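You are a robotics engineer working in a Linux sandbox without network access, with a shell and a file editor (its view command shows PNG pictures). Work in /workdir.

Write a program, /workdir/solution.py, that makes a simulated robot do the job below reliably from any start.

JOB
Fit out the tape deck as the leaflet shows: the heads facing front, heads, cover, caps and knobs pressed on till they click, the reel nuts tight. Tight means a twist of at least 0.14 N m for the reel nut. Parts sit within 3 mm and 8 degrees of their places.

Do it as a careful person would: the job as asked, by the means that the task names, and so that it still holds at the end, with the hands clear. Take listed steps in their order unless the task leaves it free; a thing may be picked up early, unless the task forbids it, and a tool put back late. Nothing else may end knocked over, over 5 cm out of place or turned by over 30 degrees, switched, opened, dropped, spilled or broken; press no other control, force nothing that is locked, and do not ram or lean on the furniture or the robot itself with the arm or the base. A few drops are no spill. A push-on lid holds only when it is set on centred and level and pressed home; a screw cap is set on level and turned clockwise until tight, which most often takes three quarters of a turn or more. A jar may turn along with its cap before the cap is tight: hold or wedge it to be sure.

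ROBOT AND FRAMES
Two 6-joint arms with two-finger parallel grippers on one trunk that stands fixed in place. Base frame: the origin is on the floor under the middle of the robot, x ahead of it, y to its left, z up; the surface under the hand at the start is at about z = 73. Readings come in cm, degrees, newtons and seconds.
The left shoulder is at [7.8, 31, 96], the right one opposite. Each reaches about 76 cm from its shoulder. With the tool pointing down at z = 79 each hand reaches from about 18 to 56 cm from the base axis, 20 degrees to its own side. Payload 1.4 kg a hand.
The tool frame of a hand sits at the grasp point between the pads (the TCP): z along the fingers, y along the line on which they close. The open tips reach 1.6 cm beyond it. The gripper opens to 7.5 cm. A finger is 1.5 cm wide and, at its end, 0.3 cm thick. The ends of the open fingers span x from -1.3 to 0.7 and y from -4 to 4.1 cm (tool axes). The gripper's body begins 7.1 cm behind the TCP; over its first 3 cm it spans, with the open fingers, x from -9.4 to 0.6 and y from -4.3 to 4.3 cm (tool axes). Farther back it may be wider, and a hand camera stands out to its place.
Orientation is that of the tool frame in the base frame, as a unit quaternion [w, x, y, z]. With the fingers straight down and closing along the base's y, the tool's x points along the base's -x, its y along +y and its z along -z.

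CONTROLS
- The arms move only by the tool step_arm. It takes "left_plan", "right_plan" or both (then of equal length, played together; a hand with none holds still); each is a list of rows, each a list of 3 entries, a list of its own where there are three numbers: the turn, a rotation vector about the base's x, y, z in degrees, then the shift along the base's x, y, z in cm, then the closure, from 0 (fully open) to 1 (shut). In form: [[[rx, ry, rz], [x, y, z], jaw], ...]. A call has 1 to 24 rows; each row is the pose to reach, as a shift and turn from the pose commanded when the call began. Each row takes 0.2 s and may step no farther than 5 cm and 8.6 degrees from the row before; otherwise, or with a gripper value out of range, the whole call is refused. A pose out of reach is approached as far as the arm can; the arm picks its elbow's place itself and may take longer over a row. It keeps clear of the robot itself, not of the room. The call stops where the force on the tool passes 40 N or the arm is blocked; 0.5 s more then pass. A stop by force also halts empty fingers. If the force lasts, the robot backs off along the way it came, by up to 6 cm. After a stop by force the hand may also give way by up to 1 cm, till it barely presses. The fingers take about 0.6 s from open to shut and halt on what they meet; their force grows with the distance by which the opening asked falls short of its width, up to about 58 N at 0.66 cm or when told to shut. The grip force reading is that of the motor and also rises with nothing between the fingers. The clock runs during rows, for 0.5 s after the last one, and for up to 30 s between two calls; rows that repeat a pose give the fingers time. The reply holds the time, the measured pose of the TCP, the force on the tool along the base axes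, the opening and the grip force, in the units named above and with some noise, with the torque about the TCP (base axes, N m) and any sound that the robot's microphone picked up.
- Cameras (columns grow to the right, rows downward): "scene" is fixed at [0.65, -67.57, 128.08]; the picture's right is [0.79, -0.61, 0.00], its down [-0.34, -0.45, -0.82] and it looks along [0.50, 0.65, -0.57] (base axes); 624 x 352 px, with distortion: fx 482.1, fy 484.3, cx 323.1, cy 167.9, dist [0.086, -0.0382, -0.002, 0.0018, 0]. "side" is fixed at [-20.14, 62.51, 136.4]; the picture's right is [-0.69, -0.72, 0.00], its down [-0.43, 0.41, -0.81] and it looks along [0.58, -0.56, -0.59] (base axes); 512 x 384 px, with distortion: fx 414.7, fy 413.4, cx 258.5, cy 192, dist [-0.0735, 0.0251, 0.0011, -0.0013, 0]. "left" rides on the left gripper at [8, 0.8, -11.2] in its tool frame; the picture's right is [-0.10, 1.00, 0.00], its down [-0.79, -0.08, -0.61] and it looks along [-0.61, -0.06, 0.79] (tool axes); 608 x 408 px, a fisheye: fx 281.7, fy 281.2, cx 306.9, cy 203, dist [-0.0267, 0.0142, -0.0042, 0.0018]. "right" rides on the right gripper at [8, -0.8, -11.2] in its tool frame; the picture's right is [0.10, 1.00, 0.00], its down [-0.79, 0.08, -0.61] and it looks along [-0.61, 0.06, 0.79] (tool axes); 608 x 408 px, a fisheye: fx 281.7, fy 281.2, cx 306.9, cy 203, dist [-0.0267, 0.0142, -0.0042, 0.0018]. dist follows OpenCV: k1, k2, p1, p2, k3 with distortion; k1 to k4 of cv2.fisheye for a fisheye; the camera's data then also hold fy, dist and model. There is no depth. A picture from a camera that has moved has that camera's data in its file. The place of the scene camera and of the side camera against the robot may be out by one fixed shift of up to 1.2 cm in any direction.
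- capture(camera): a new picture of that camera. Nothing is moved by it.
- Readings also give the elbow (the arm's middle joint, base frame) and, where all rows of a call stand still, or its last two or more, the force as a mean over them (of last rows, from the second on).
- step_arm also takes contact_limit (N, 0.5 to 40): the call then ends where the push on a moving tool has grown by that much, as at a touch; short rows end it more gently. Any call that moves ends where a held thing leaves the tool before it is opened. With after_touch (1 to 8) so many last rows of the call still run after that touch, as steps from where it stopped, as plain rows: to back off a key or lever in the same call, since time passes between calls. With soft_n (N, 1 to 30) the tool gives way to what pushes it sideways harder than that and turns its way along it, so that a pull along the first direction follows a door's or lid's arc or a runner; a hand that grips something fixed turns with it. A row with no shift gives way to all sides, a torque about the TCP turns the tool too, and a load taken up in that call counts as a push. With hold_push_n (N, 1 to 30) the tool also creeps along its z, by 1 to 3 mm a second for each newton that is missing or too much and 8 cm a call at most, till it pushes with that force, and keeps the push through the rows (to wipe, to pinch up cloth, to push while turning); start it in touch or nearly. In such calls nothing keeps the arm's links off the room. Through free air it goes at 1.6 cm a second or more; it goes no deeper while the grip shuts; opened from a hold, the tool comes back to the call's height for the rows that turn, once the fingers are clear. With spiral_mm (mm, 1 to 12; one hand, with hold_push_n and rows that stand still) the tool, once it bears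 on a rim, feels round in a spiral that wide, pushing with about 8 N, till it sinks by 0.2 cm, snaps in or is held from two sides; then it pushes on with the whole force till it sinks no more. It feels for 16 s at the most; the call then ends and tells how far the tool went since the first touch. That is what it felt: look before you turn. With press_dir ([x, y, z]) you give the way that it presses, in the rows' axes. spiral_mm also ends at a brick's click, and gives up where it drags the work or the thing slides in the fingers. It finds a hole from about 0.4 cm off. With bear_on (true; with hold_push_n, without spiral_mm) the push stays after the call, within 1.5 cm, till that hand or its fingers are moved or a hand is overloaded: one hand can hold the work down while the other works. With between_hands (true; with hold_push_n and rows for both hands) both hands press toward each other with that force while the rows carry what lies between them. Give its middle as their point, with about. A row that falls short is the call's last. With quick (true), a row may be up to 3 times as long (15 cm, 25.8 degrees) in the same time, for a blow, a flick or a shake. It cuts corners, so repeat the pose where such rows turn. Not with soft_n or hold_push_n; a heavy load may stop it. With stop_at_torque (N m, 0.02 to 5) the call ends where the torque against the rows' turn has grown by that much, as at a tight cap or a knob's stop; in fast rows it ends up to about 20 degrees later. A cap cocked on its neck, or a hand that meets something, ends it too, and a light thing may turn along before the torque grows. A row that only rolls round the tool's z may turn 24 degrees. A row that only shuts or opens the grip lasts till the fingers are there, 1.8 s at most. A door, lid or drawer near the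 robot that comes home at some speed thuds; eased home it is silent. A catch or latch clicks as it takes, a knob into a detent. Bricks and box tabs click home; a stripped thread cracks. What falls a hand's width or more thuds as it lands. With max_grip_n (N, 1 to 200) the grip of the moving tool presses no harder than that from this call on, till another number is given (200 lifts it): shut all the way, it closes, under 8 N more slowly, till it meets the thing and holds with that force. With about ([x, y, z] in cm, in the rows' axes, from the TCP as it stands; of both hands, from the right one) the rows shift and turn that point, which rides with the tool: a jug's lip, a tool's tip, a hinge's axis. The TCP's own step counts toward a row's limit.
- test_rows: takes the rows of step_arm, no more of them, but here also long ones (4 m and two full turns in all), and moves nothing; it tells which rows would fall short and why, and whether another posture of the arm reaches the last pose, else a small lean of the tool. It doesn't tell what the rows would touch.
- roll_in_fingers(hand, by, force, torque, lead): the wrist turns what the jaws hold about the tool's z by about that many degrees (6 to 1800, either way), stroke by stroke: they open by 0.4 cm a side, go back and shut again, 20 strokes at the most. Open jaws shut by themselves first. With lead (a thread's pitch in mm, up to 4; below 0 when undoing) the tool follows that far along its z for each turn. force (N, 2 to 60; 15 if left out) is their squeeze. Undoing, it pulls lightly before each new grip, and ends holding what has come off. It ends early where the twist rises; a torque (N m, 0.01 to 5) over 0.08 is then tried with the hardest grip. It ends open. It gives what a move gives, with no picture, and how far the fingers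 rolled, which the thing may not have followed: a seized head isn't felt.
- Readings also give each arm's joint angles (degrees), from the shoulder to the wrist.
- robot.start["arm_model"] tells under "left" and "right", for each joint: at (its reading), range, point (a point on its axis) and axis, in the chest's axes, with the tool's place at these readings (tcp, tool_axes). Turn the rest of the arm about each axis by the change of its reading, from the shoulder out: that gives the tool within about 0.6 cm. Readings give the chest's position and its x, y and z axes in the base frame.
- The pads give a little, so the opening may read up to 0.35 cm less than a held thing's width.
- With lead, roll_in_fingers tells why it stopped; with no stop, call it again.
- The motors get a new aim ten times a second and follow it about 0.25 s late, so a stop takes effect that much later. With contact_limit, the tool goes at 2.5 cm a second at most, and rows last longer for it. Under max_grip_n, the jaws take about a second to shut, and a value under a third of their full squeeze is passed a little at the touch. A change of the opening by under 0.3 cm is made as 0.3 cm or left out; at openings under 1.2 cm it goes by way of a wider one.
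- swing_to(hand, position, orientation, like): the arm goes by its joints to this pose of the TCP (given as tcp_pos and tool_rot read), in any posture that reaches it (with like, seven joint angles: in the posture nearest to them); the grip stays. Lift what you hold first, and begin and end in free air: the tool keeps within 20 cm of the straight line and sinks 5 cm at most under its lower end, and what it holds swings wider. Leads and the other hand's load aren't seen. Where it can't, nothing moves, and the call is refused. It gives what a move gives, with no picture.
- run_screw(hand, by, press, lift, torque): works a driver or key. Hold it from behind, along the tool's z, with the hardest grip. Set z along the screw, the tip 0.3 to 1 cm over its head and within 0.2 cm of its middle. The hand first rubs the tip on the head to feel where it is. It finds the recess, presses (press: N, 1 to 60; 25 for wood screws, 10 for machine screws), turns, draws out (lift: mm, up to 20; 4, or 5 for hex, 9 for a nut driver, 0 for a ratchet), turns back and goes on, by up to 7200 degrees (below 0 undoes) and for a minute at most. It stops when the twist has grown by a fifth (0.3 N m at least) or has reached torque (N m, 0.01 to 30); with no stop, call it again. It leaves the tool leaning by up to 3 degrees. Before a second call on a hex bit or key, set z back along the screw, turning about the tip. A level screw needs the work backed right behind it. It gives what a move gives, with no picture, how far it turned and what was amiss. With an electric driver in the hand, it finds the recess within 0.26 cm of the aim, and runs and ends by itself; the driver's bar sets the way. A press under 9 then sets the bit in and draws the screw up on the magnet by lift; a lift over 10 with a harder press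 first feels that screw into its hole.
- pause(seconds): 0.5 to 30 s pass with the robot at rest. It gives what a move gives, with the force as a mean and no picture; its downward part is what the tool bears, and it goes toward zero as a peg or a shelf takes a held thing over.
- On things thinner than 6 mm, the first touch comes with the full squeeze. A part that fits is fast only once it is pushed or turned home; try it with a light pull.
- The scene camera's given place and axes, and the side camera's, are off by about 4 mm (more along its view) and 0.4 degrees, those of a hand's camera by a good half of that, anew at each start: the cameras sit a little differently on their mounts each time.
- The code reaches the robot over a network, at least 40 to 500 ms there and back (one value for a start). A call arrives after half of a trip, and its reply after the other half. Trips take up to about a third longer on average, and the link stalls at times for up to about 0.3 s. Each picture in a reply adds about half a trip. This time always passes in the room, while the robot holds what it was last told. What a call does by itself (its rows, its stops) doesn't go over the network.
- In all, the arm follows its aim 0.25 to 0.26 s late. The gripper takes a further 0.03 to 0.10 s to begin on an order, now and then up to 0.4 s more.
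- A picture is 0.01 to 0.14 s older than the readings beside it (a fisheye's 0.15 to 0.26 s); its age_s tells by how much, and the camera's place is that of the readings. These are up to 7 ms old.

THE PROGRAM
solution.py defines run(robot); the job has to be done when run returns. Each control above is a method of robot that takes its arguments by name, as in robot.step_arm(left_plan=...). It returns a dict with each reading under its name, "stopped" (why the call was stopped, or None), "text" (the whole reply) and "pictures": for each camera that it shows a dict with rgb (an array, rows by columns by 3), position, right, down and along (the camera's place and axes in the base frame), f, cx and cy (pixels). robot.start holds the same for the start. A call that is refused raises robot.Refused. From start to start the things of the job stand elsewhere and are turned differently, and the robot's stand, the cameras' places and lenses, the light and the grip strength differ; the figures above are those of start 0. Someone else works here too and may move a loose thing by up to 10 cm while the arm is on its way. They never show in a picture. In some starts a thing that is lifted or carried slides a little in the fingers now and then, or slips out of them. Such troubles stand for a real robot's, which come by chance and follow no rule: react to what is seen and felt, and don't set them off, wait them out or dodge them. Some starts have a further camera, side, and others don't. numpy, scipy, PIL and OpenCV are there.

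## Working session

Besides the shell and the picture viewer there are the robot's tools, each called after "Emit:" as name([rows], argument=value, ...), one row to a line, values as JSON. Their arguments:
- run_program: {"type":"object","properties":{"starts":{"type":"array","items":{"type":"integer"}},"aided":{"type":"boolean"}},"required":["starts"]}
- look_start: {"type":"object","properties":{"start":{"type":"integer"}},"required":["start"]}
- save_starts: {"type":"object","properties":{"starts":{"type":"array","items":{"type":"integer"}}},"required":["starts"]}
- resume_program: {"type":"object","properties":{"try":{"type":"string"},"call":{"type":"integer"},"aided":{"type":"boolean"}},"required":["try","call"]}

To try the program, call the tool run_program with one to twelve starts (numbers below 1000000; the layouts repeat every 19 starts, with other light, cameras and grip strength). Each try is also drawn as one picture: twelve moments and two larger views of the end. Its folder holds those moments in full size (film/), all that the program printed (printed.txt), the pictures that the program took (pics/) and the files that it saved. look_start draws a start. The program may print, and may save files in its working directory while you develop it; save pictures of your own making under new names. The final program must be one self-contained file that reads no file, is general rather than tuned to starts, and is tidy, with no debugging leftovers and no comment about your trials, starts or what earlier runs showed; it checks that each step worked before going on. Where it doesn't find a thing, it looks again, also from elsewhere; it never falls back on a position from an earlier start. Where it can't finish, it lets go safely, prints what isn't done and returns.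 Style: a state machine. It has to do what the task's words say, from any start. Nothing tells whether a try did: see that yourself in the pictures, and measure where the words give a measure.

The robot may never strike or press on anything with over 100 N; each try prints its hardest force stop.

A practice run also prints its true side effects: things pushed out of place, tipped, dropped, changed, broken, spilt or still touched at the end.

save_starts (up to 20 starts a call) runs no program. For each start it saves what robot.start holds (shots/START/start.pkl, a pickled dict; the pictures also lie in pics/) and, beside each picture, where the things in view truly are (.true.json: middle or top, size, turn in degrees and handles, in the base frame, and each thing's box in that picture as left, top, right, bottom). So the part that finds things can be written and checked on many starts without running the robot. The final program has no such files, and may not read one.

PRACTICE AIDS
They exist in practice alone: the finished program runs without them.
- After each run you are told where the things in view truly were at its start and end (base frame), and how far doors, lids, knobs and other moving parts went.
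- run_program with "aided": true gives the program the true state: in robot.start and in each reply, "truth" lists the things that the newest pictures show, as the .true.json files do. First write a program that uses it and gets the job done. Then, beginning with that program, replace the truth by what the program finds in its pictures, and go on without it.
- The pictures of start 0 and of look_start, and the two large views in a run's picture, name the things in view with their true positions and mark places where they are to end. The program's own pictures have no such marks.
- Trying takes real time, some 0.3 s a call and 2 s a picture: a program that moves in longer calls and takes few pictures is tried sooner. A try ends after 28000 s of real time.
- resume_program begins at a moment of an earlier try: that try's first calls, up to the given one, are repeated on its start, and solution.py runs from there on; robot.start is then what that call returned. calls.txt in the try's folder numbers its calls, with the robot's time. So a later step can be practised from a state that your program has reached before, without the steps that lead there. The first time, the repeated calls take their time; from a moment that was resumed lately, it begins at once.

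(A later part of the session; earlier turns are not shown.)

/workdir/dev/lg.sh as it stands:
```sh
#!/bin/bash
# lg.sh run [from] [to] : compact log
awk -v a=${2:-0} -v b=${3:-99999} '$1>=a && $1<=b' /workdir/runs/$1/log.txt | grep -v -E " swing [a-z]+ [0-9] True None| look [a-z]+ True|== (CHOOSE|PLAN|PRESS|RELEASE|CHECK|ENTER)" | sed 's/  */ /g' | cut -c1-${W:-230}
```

```bash
cd /workdir; cat dev/hd.sh; for r in 187 183 188 192 189 179 182; do echo "--- $r"; grep -E "== CHECK .*head|^ *[0-9]+ plan .*head" runs/018_start$r/log.txt | sed 's/  */ /g' | cut -c1-210 | head -16; done
```

```text
#!/bin/bash
# hd.sh run [from] [to]: head attempts, one a line
awk -v a=${2:-0} -v b=${3:-99999} '$1>=a && $1<=b' /workdir/runs/$1/log.txt | grep -E "== ENTER .* head |^ *[0-9]+ +(start|swept|righted|pressed|seen at|held True) " | sed 's/  */ /g; s/== ENTER//' | awk '/head/{printf "\n%s %s:", $2,$3; next} /start/{printf "\n %s", $1} {$1=""; printf "%s", $0}' | sed -E 's/righted (\[[^]]*\]) \[[^]]*\]/R \1/; s/pressed (\[[^]]*\]) \[[^]]*\]/P \1/; s/start //; s/swept/S/; s/seen at/V/; s/ True//g; s/held (\[[^]]*\]) \[[^]]*\] \[[^]]*\].*/H \1/' | grep -v '^$'; echo
--- 187
 38 plan erase head 19.40 ((left 2.61 h168 t30 c0.2 [-24. -8.] h-0 t30 c0.2 [-14. 1.]) (left 2.61 h180 t-40 c0.0 [-14. 1.] h30 t50 c0.5 [-4. 2.]) (left 1.96 h-60 t-30 c0.2 [-4. 2.] h90 t60 c0.5 ))
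 54 plan erase head 13.40 ((left 2.61 h180 t-40 c0.0 [-14. 1.] h30 t50 c0.5 [-4. 2.]) (left 1.96 h-60 t-30 c0.2 [-4. 2.] h90 t60 c0.5 ))
 71 plan erase head 6.10 ((left 1.96 h-60 t-30 c0.2 [-5. 2.] h90 t60 c0.5 ))
 146 == CHECK erase head t 241.60
 149 plan record head 3.90 ((left 1.96 h89 t20 c0.0 [-28. -11.] h90 t20 c0.5 ))
 177 == CHECK record head t 279.50
 178 plan play head 4.30 ((left 1.96 h90 t30 c0.1 [-34. -11.] h90 t30 c0.5 ))
 198 == CHECK play head t 304.20
 222 == CHECK head cover t 336.80
--- 183
 34 plan play head 12.00 ((left 1.97 h92 t-10 c0.3 [-36. -12.] h30 t-10 c0.1 [ 3. -3.]) (right 1.97 h-150 t-30 c0.1 [ 3. -3.] h86 t60 c0.2 ))
 49 plan play head 6.20 ((right 1.97 h-151 t-30 c0.1 [ 4. -4.] h87 t60 c0.2 ))
 85 == CHECK play head t 146.60
 88 plan erase head 3.90 ((left 1.96 h90 t-10 c0.1 [-22. -11.] h-3 t-10 c0.4 ))
 125 == CHECK erase head t 200.10
 127 plan record head 3.90 ((left 1.96 h91 t-10 c0.1 [-28. -11.] h-3 t-10 c0.5 ))
 164 == CHECK record head t 246.90
 206 == CHECK head cover t 304.90
--- 188
 34 plan record head 14.40 ((left 2.61 h163 t10 c0.2 [-25. -12.] h0 t10 c0.0 [-22. -3.]) (left 1.97 h90 t40 c0.0 [-22. -3.] h30 t40 c0.0 [14. -9.]) (right 1.97 h-150 t-40 c0.0 [14. -9.] h180 t50 c0.1 ))
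 49 plan record head 10.00 ((left 1.97 h91 t40 c0.1 [-22. -3.] h30 t40 c0.0 [14. -9.]) (right 1.97 h-150 t-40 c0.0 [14. -9.] h-180 t50 c0.1 ))
 64 plan record head 6.10 ((right 1.97 h-150 t-40 c0.0 [14. -9.] h-180 t50 c0.1 ))
 100 plan record head 6.10 ((right 1.97 h-150 t-40 c0.0 [ 15. -10.] h180 t50 c0.1 ))
 134 == CHECK record head t 209.00
 137 plan erase head 3.60 ((left 1.96 h92 t30 c0.1 [-22. -11.] h90 t30 c0.5 ))
 233 == CHECK erase head t 316.60
 234 plan play head 4.60 ((left 1.96 h92 t40 c0.1 [-34. -11.] h90 t40 c0.9 ))
 293 == CHECK play head t 382.30
 325 == CHECK head cover t 426.30
 334 == CHECK head cover t 442.80
 342 == CHECK head cover t 456.80
 350 == CHECK head cover t 470.40
 358 == CHECK head cover t 485.00
--- 192
 34 plan erase head 15.80 ((left 1.97 h41 t-0 c0.8 [-24. -11.] h30 t-0 c0.1 [14. -9.]) (right 1.97 h-150 t-40 c0.7 [14. -9.] h180 t50 c4.6 ))
 49 plan erase head 11.00 ((right 1.97 h-150 t-40 c0.8 [14. -9.] h180 t50 c4.6 ))
 145 plan erase head 11.10 ((right 1.97 h-150 t-40 c0.8 [15. -9.] h180 t50 c4.6 ))
 259 plan erase head 12.10 ((right 1.97 h29 t-38 c0.0 [ 14. -10.] h150 t50 c0.1 [-14. 1.]) (left 1.97 h150 t-30 c0.5 [-14. 1.] h-0 t60 c0.1 ))
 276 plan erase head 6.50 ((left 1.97 h150 t-30 c0.5 [-13. 2.] h0 t60 c0.1 ))
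 300 plan erase head 6.50 ((left 1.97 h149 t-30 c0.5 [-13. 1.] h-0 t60 c0.1 ))
--- 189
 44 plan play head 10.20 ((left 1.97 h162 t10 c0.8 [-32. -9.] h30 t10 c0.0 [14. -9.]) (right 1.97 h-150 t-30 c0.5 [14. -9.] h180 t60 c0.1 ))
 61 plan play head 5.90 ((right 1.97 h-150 t-30 c0.5 [ 14. -10.] h180 t60 c0.1 ))
 102 plan play head 5.90 ((right 1.97 h-145 t-30 c0.5 [16. -8.] h180 t60 c0.1 ))
 113 plan play head 6.10 ((right 1.97 h-152 t-31 c0.6 [16. -9.] h180 t60 c0.1 ))
 175 plan play head 6.60 ((left 1.97 h31 t50 c0.8 [18. -7.] h180 t-40 c0.0 ))
 205 plan play head 20.80 ((left 1.97 h-44 t-20 c7.0 [ 18. -10.] h150 t-20 c0.0 [ 15. -10.]) (right 1.97 h150 t10 c0.3 [ 15. -10.] h120 t10 c0.0 [ 35. -12.]) (right 1.97 h120 t-30 c0.1 [ 35. -12.] h180 t60 c0.1
 224 plan play head 8.50 ((right 1.97 h150 t0 c0.1 [ 15. -10.] h120 t0 c0.0 [ 35. -12.]) (right 1.97 h120 t-30 c0.1 [ 35. -12.] h180 t60 c0.1 ))
 241 plan play head 5.30 ((right 1.97 h120 t-30 c0.1 [ 34. -13.] h180 t60 c0.1 ))
--- 179
 30 plan erase head 6.20 ((left 1.97 h0 t-10 c0.1 [-22. -11.] h91 t-10 c0.3 ))
 60 == CHECK erase head t 95.50
 62 plan record head 5.40 ((left 1.97 h0 t20 c0.0 [-28. -11.] h91 t20 c0.0 ))
 84 == CHECK record head t 126.40
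 85 plan play head 4.90 ((left 1.97 h1 t10 c0.0 [-34. -11.] h91 t10 c0.0 ))
 103 == CHECK play head t 152.00
 124 == CHECK head cover t 177.10
--- 182
 30 plan play head 10.30 ((left 2.61 h77 t10 c0.1 [-35. -8.] h120 t10 c0.3 [ 14. -11.]) (right 1.97 h30 t-30 c0.5 [ 14. -11.] h180 t60 c0.1 ))
 37 plan play head 9.60 ((left 1.97 h167 t20 c0.4 [-40. -7.] h30 t20 c0.0 [14. -9.]) (right 1.97 h-150 t-30 c0.5 [14. -9.] h180 t60 c0.1 ))
 52 plan play head 5.90 ((right 1.97 h-150 t-30 c0.4 [15. -9.] h180 t60 c0.1 ))
 85 plan play head 5.90 ((right 1.97 h-151 t-30 c0.4 [15. -9.] h180 t60 c0.1 ))
 118 plan play head 5.90 ((right 1.97 h-151 t-30 c0.4 [16. -9.] h180 t60 c0.1 ))
 157 plan play head 5.90 ((right 1.97 h-148 t-30 c0.5 [17. -8.] h180 t60 c0.1 ))
 191 plan play head 6.00 ((right 1.97 h-149 t-30 c0.6 [17. -7.] h180 t60 c0.1 ))
 232 == CHECK play head t 322.60
 235 plan erase head 2.90 ((left 1.96 h86 t10 c0.0 [-22. -11.] h90 t10 c0.2 ))
 255 == CHECK erase head t 352.10
 256 plan record head 3.20 ((left 1.96 h92 t10 c0.0 [-28. -11.] h90 t10 c0.5 ))
 283 == CHECK record head t 382.70
 320 == CHECK head cover t 429.00
```

```bash
cd /workdir; W=150 dev/lg.sh 018_start182 52 118; dev/hd.sh 018_start182 118 300 | cut -c1-220
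```

```text
 52 track [.05 .01 .01] [-.00 -.00 -.06] 1.09
 52 plan play head 5.90 ((right 1.97 h-150 t-30 c0.4 [15. -9.] h180 t60 c0.1 ))
 52 == PICK play head t 93.30
 56 track [-.05 .00 .00] [.00 -.00 -.85] 0.54
 58 down [.10 -.13 .11] [4.1 -2.0 .19] None
 60 shut 1.88 1.97 [.01 .06 .06]
 61 grip [-.07 -.01 -.00] 0.01 [.37]
 64 watcher True
 65 grip [-.00 -.00 -.01] -0.06 [.43]
 66 held False [.06 -.07 -.00] [.07 -.28 .05] [.43]
 67 start [-.21 -.32 .99]
 68 swept [.20 .16 .68] [.95 -6.0 1.0]
 69 righted [-.13 -.20 .33] [-1.3 2.0 .76] [6.8 3.0 9.2] 
 70 pressed [-.13 -.30 .14] [-1.4 2.2 .90] [9.0 1.9 16.0] 
 71 look right False [0 0] [7 12] [.01 -.27 .16]
 71 pitched 0.20 -70.00 [-.13 .00 .04]
 71 grip [-.66 .00 -.54] -70.00 [.21]
 71 seen at [-1.4 -.30 1.1] False
 72 held True [-.12 .13 -.48] [-.13 .07 -.01] [.23]
 75 look right False [0 0] [54 72] [-.01 -.20 -.07]
 75 pitched 0.36 0.00 [.02 .00 -.04]
 75 grip [.00 .01 -.04] 0.07 [.24]
 76 held False [.15 -.25 -.01] [.14 -.21 .01] [.21]
 76 !! TROUBLE Trouble('the play head has turned in the fingers')
 76 == RECOVER play head t 124.80
 80 pitched 0.20 14.00 [-.84 .00 .67]
 80 grip [-.21 .00 .92] 14.03 [.12]
 85 track [.71 .74 .01] [.00 -.00 -1.4] 0.60
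 85 plan play head 5.90 ((right 1.97 h-151 t-30 c0.4 [15. -9.] h180 t60 c0.1 ))
 85 == PICK play head t 138.50
 87 track [-.00 .01 .01] [-.00 .00 .68] 0.64
 89 down [.06 -.08 .13] [.69 -.32 1.2] None
 92 shut 1.90 1.97 [.04 .06 -.09]
 93 grip [-.09 -.00 .00] -0.00 [.39]
 96 watcher True
 97 grip [-.00 -.00 .06] -0.11 [.40]
 98 held False [.17 -.02 .02] [.13 -.04 .02] [.43]
 100 start [-.32 -.31 1.1]
 101 swept [.09 .13 .65] [1.9 -6.5 1.4]
 102 righted [-.16 -.22 .38] [-.75 1.3 .72] [3.8 3.3 9.2] 
 103 pressed [-.15 -.34 .11] [-1.5 1.6 .57] [11.6 -4.6 18.2] 
 104 look right False [0 0] [13 20] [.01 -.25 .28]
 104 pitched 0.21 42.00 [-.49 .00 .07]
 104 grip [.18 -.00 -.56] 42.03 [.22]
 104 seen at [.47 -.31 .83] False
 105 held True [.07 .23 -.18] [-.16 -.13 .00] [.19]
 108 look right False [0 0] [84 108] [-.01 .08 -.10]
 108 pitched 0.25 0.00 [.24 .00 .19]
 108 grip [-.00 -.01 .31] 0.03 [.15]
 109 held False [.15 -.06 .02] [.13 .17 .03] [.14]
 109 !! TROUBLE Trouble('the play head has turned in the fingers')
 109 == RECOVER play head t 164.30
 113 pitched 0.20 -49.00 [.00 .00 -.00]
 113 grip [.16 -.00 .51] -48.63 [.22]
 118 track [.33 .04 -.00] [-.00 -.00 .10] 0.80
 118 plan play head 5.90 ((right 1.97 h-151 t-30 c0.4 [16. -9.] h180 t60 c0.1 ))
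 118 == PICK play head t 178.40
play head:
 131 [-.28 -.28 1.1] S [.23 .19 .60] [2.3 -7.2 3.6] R [-.12 -.17 .31] [4.7 .94 9.5] P [-.08 -.23 .10] [10.1 -3.5 17.5] V [-.70 -.22 .97] False H [.02 .21 -.32]
play head:
 173 [-.32 -.36 1.0] S [.23 .15 .71] [.36 -4.1 1.6] R [-.12 -.16 .28] [2.6 -2.2 6.6] P [-.08 -.18 .04] [4.1 -1.5 13.3] V [-.79 -.18 1.0] False H [-.11 .01 -.38]
play head:
 203 [-.29 -.25 1.0] S [.23 .04 .66] [1.9 -7.2 2.7] R [-.16 -.30 .35] [3.1 1.8 8.2] P [-.14 -.39 .01] [6.6 -3.0 13.8] V [-1.6 -.38 1.0] False H [.26 .32 -.35]
 215 [-.15 .33 1.0] S [-.01 .09 .84] [-2.9 3.7 .83] R [-.46 -.09 .53] [4.7 -6.0 10.7] P [-.64 -.16 .34] [5.3 -1.1 15.6] H [.16 .34 .31]
 223 [-.19 -.29 1.1] S [.22 .33 .62] [.76 -4.0 1.7] R [-.26 -.10 .24] [5.0 -2.8 7.3] P [-.27 -.15 -.02] [4.1 -1.9 12.3] V [-.20 .03 .43]
erase head:
 247 [-.29 .32 1.0] S [.21 -.10 .63] [-.12 3.4 1.3] R [.02 .00 .34] [1.1 2.4 7.8] P [-.03 -.04 .10] [1.1 .39 12.8] V [.02 .02 .26]
record head:
 267 [-.28 .19 1.0] S [.00 .28 .66] [.28 5.2 6.3] R [.01 .15 .46] [-2.2 -3.9 10.9] P [-.02 .11 .38] [1.6 1.9 19.7] H [-.01 .01 -.01]
 275 [.26 .33 1.1] S [.14 .26 .66] [3.4 3.6 3.0] R [.14 -.11 .30] [-3.0 -4.6 9.2] P [.08 -.12 .04] [-1.4 -2.4 12.9] V [.03 .04 .26]
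```

```bash
cd /workdir; for r in 188 187 183 179; do dev/hd.sh 018_start$r | cut -c1-220; done
```

```text
record head:
 83 [-.29 -.14 1.4] S [.11 .07 .58] [-2.7 7.7 .97] R [-.22 -.27 .26] [3.4 5.1 9.7] P [-.18 -.32 -.01] [5.7 2.6 17.7] V [.16 .01 .54] H [.09 .18 .67]
record head:
 114 [-.32 -.29 .98] S [.24 .10 .70] [1.3 -8.1 .90] R [-.05 -.26 .46] [3.4 3.6 11.1] P [-.04 -.30 .22] [5.6 -.68 17.7] V [-.01 .00 .55] H [-.12 .17 .38]
 125 [-.22 .27 1.1] S [.12 .08 .86] [-4.5 9.1 -1.7] R [-.07 -.13 .33] [4.1 -7.7 8.2] P [-.12 -.20 -.03] [5.1 -5.6 11.7] V [.01 .08 .36]
erase head:
 150 [-.27 .31 1.0] S [.53 -.14 .73] [2.5 4.1 -.04] R [.29 -.14 .40] [1.7 -3.8 9.9] P [.29 -.22 .25] [.73 -2.7 19.1] V [.47 -.12 .59] H [.02 -.11 .05]
 159 [.23 .24 1.0] S [-.10 .12 .75] [4.0 6.4 -.30] R [-.26 -.16 .38] [-3.3 -7.4 10.8] P [-.34 -.22 .22] [-3.7 -8.5 19.3] V [-.26 -.06 .65] H [-.00 -.01 .00]
 169 [-.34 .35 1.1] S [.38 -.05 .69] [1.3 5.0 .99] R [.26 -.08 .39] [-.16 -5.3 12.7] P [.25 -.16 .23] [1.4 -3.3 20.5] V [.55 -.07 .64] H [-.00 -.01 .01]
 179 [.25 .25 1.0] S [-.30 .02 .73] [3.5 4.9 -.81] R [-.28 -.06 .42] [.81 -.00 11.3] P [-.34 -.11 .20] [-.85 -6.5 19.2] V [-.28 .05 .64] H [.00 -.04 .01]
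 188 [-.34 .25 1.1] S [.21 -.08 .67] [3.3 6.7 .02] R [.18 -.15 .41] [-.37 -5.3 10.9] P [.15 -.22 .22] [-1.9 -7.7 19.4] V [.32 -.05 .66] H [-.01 .02 -.01]
 197 [.31 .24 1.0] S [.08 .08 .72] [4.0 5.9 -.79] R [-.06 -.23 .42] [-2.9 -3.3 12.0] P [-.12 -.27 .23] [-2.5 -7.6 20.8] V [-.10 -.10 .66] H [.00 .01 -.01]
 207 [-.38 .25 .94] S [.27 -.07 .64] [.20 1.4 1.3] R [.17 -.05 .34] [.82 -2.5 13.1] P [.15 -.14 .12] [-1.6 -7.7 21.5] V [.29 .04 .64] H [.00 -.02 .01]
 216 [.23 .12 1.1] S [-.13 .07 .70] [4.1 6.5 -1.4] R [-.21 -.30 .31] [-4.6 -8.2 12.6] P [-.34 -.31 .15] [-.66 -5.1 21.7] V [-.31 -.12 .66] H [.00 .02 -.01]
 226 [-.16 .38 1.2] S [.25 -.08 .56] [.19 2.7 3.1] R [-.08 .03 .01] [-3.0 -6.2 8.5] V [.03 .15 .28]
play head:
 246 [-.28 .20 1.0] S [.63 -.33 .76] [2.1 2.6 1.6] R [.23 -.00 .42] [-2.6 -7.6 10.5] P [.22 -.09 .23] [-2.8 -9.2 19.2] V [.48 -.06 .66] H [.01 -.01 -.00]
 256 [.26 .38 1.1] S [-.14 -.02 .71] [4.3 3.7 -.42] R [-.25 -.13 .30] [1.2 -3.1 14.8] P [-.28 -.14 .10] [-2.5 -9.3 19.9] V [-.18 -.00 .67] H [-.01 -.00 -.01]
 266 [-.33 .29 1.1] S [.53 -.23 .69] [-2.5 -1.8 .86] R [.32 -.05 .34] [-2.5 -9.1 11.6] P [.27 -.11 .15] [-3.1 -10.5 20.8] V [.45 -.01 .65] H [.00 -.01 .00]
 276 [.26 .22 1.1] S [-.20 .10 .78] [4.2 5.2 -.68] R [-.33 -.02 .34] [-4.0 -9.0 12.8] P [-.39 -.06 .17] [-3.2 -10.1 20.0] V [-.19 .09 .65] H [.00 -.02 .00]
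 286 [-.37 .33 1.2] S [.22 -.12 .61] [-4.1 -1.8 .86] R [-.08 .05 .04] [3.1 .68 10.2] V [.03 .15 .35]

erase head:
 87 [-.25 .20 1.0] S [.33 -.22 .70] [-.71 -1.0 3.1] R [.25 .35 .47] [2.2 -2.0 8.0] P [.21 .27 .31] [.03 -5.6 15.3] H [.23 -.02 .34]
 96 [.29 .20 1.0] S [-.37 -.15 .59] [3.3 2.3 -2.4] R [-.30 .13 .35] [-2.6 -5.4 9.1] P [-.28 .24 .18] [-3.5 -7.4 13.7] V [-.28 .24 .17] False H [-.04 .17 .48]
 107 [-.25 .34 1.0] S [.42 -.32 .61] [-2.8 -1.1 2.0] R [.30 .20 .40] [-1.5 -5.4 7.1] P [.28 .21 .25] [1.2 -6.5 13.7] V [.46 .23 .68] H [.16 .06 .42]
 117 [.31 .29 1.0] S [-.51 -.31 .56] [1.9 4.2 -2.9] R [-.31 .16 .28] [.47 -2.2 7.9] P [-.29 .29 .12] [-2.8 -8.0 14.0] V [-.28 .30 .12] False H [.02 .20 .53]
 129 [-.40 .28 .97] S [.39 -.49 .52] [.51 .69 .51] R [.17 .07 .35] [2.3 -1.9 6.4] P [.16 .07 .14] [-1.8 -9.0 14.0] V [.14 .14 .68] H [.14 .03 .52]
 139 [.35 .18 1.0] S [-.17 -.25 .64] [3.0 3.2 -2.5] R [-.12 -.08 .11] [-2.1 -6.8 10.7] V [-.05 -.02 .39]
record head:
 161 [-.35 .32 1.0] S [.50 -.21 .78] [-5.0 -4.6 -.68] R [.41 -.18 .46] [5.4 1.6 10.6] P [.40 -.26 .24] [-2.8 -6.1 16.1] V [.62 -.24 .64] H [-.05 .04 .00]
 170 [.25 .23 1.1] S [-.03 -.12 .59] [5.6 6.0 .60] R [-.13 -.07 .11] [-5.4 -6.7 7.5] V [-.09 .11 .44]
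play head:
 192 [-.29 .28 .93] S [.36 -.21 .73] [-7.1 -5.1 1.1] R [-.09 -.02 .25] [-1.4 -4.0 9.2] P [-.12 -.10 -.24] [-3.4 -6.7 11.9] snap H [.04 .11 .00]

play head:
 65 [-.34 -.28 1.0] S [.20 .02 .68] [-4.6 1.8 -.80] R [-.11 .08 .35] [2.7 -2.4 7.1] P [-.14 .12 .07] [1.5 -4.9 12.6] V [.07 .12 .14] False H [-.19 .27 .51]
 76 [-.30 .23 1.0] S [.15 -.27 .70] [5.7 .44 1.7] R [-.21 -.01 .35] [-3.7 -1.9 7.1] P [-.16 -.00 .12] [1.1 -6.0 14.7] V [-.18 -.08 .41]
erase head:
 101 [-.32 -.26 1.0] S [.30 .20 .62] [-.09 .96 1.9] R [.11 -.06 .42] [5.7 .83 11.6] P [.15 -.03 .30] [7.3 1.4 17.1] V [.16 .02 .57] H [-.01 .00 .09]
 110 [.33 -.27 1.1] S [-.25 -.17 .68] [6.9 4.6 5.6] R [-.24 -.13 .44] [7.2 2.1 16.0] P [-.17 -.19 .29] [6.7 1.3 21.1] V [-.14 -.19 .62] H [.00 .01 .03]
 119 [-.23 -.33 1.0] S [.31 .33 .61] [-8.0 -5.4 .69] R [.05 .07 .28] [4.4 .22 7.4] P [.09 .06 -.17] [-2.9 -5.9 8.1] snap
record head:
 138 [-.35 -.25 1.1] S [.25 .02 .69] [-5.6 -1.8 2.1] R [.07 -.16 .51] [-.73 -3.9 9.0] P [.08 -.14 .38] [5.2 .72 17.2] H [.01 -.00 .00]
 147 [.35 -.36 .90] S [-.39 .35 .59] [-5.4 -4.8 .10] R [-.46 .14 .46] [6.2 2.9 10.3] P [-.42 .15 .31] [5.9 2.0 16.1] H [.01 -.02 .02]
 156 [-.24 -.27 .99] S [.28 .23 .57] [-5.1 -1.5 1.4] R [.01 -.03 .13] [-2.5 -4.1 6.1] V [.03 .05 .30] H [-.07 .02 .18]

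erase head:
 43 [-.22 -.37 1.1] S [.35 .21 .63] [-2.6 -5.5 -.97] R [.20 .07 .45] [-2.6 .66 10.8] P [.23 .05 .35] [.15 7.7 18.3] H [-.01 -.00 .05]
 51 [-.29 .28 1.1] S [.13 -.09 .56] [4.2 7.3 .79] R [.07 .05 .24] [3.0 7.1 8.0] P [.04 .05 .03] [.03 3.9 12.9] V [.01 .01 .27]
record head:
 76 [.32 -.29 1.0] S [.02 -.08 .62] [4.3 5.2 1.2] R [-.07 -.09 .30] [-1.7 -2.6 7.6] P [-.08 -.03 .04] [-.08 .49 12.9] V [.06 -.02 .24]
play head:
 97 [.37 -.33 1.1] S [-.01 .02 .61] [4.4 5.0 1.2] R [-.11 -.12 .31] [-3.1 -3.2 8.6] P [-.11 -.08 -.18] [-.39 -.04 8.6] snap
```

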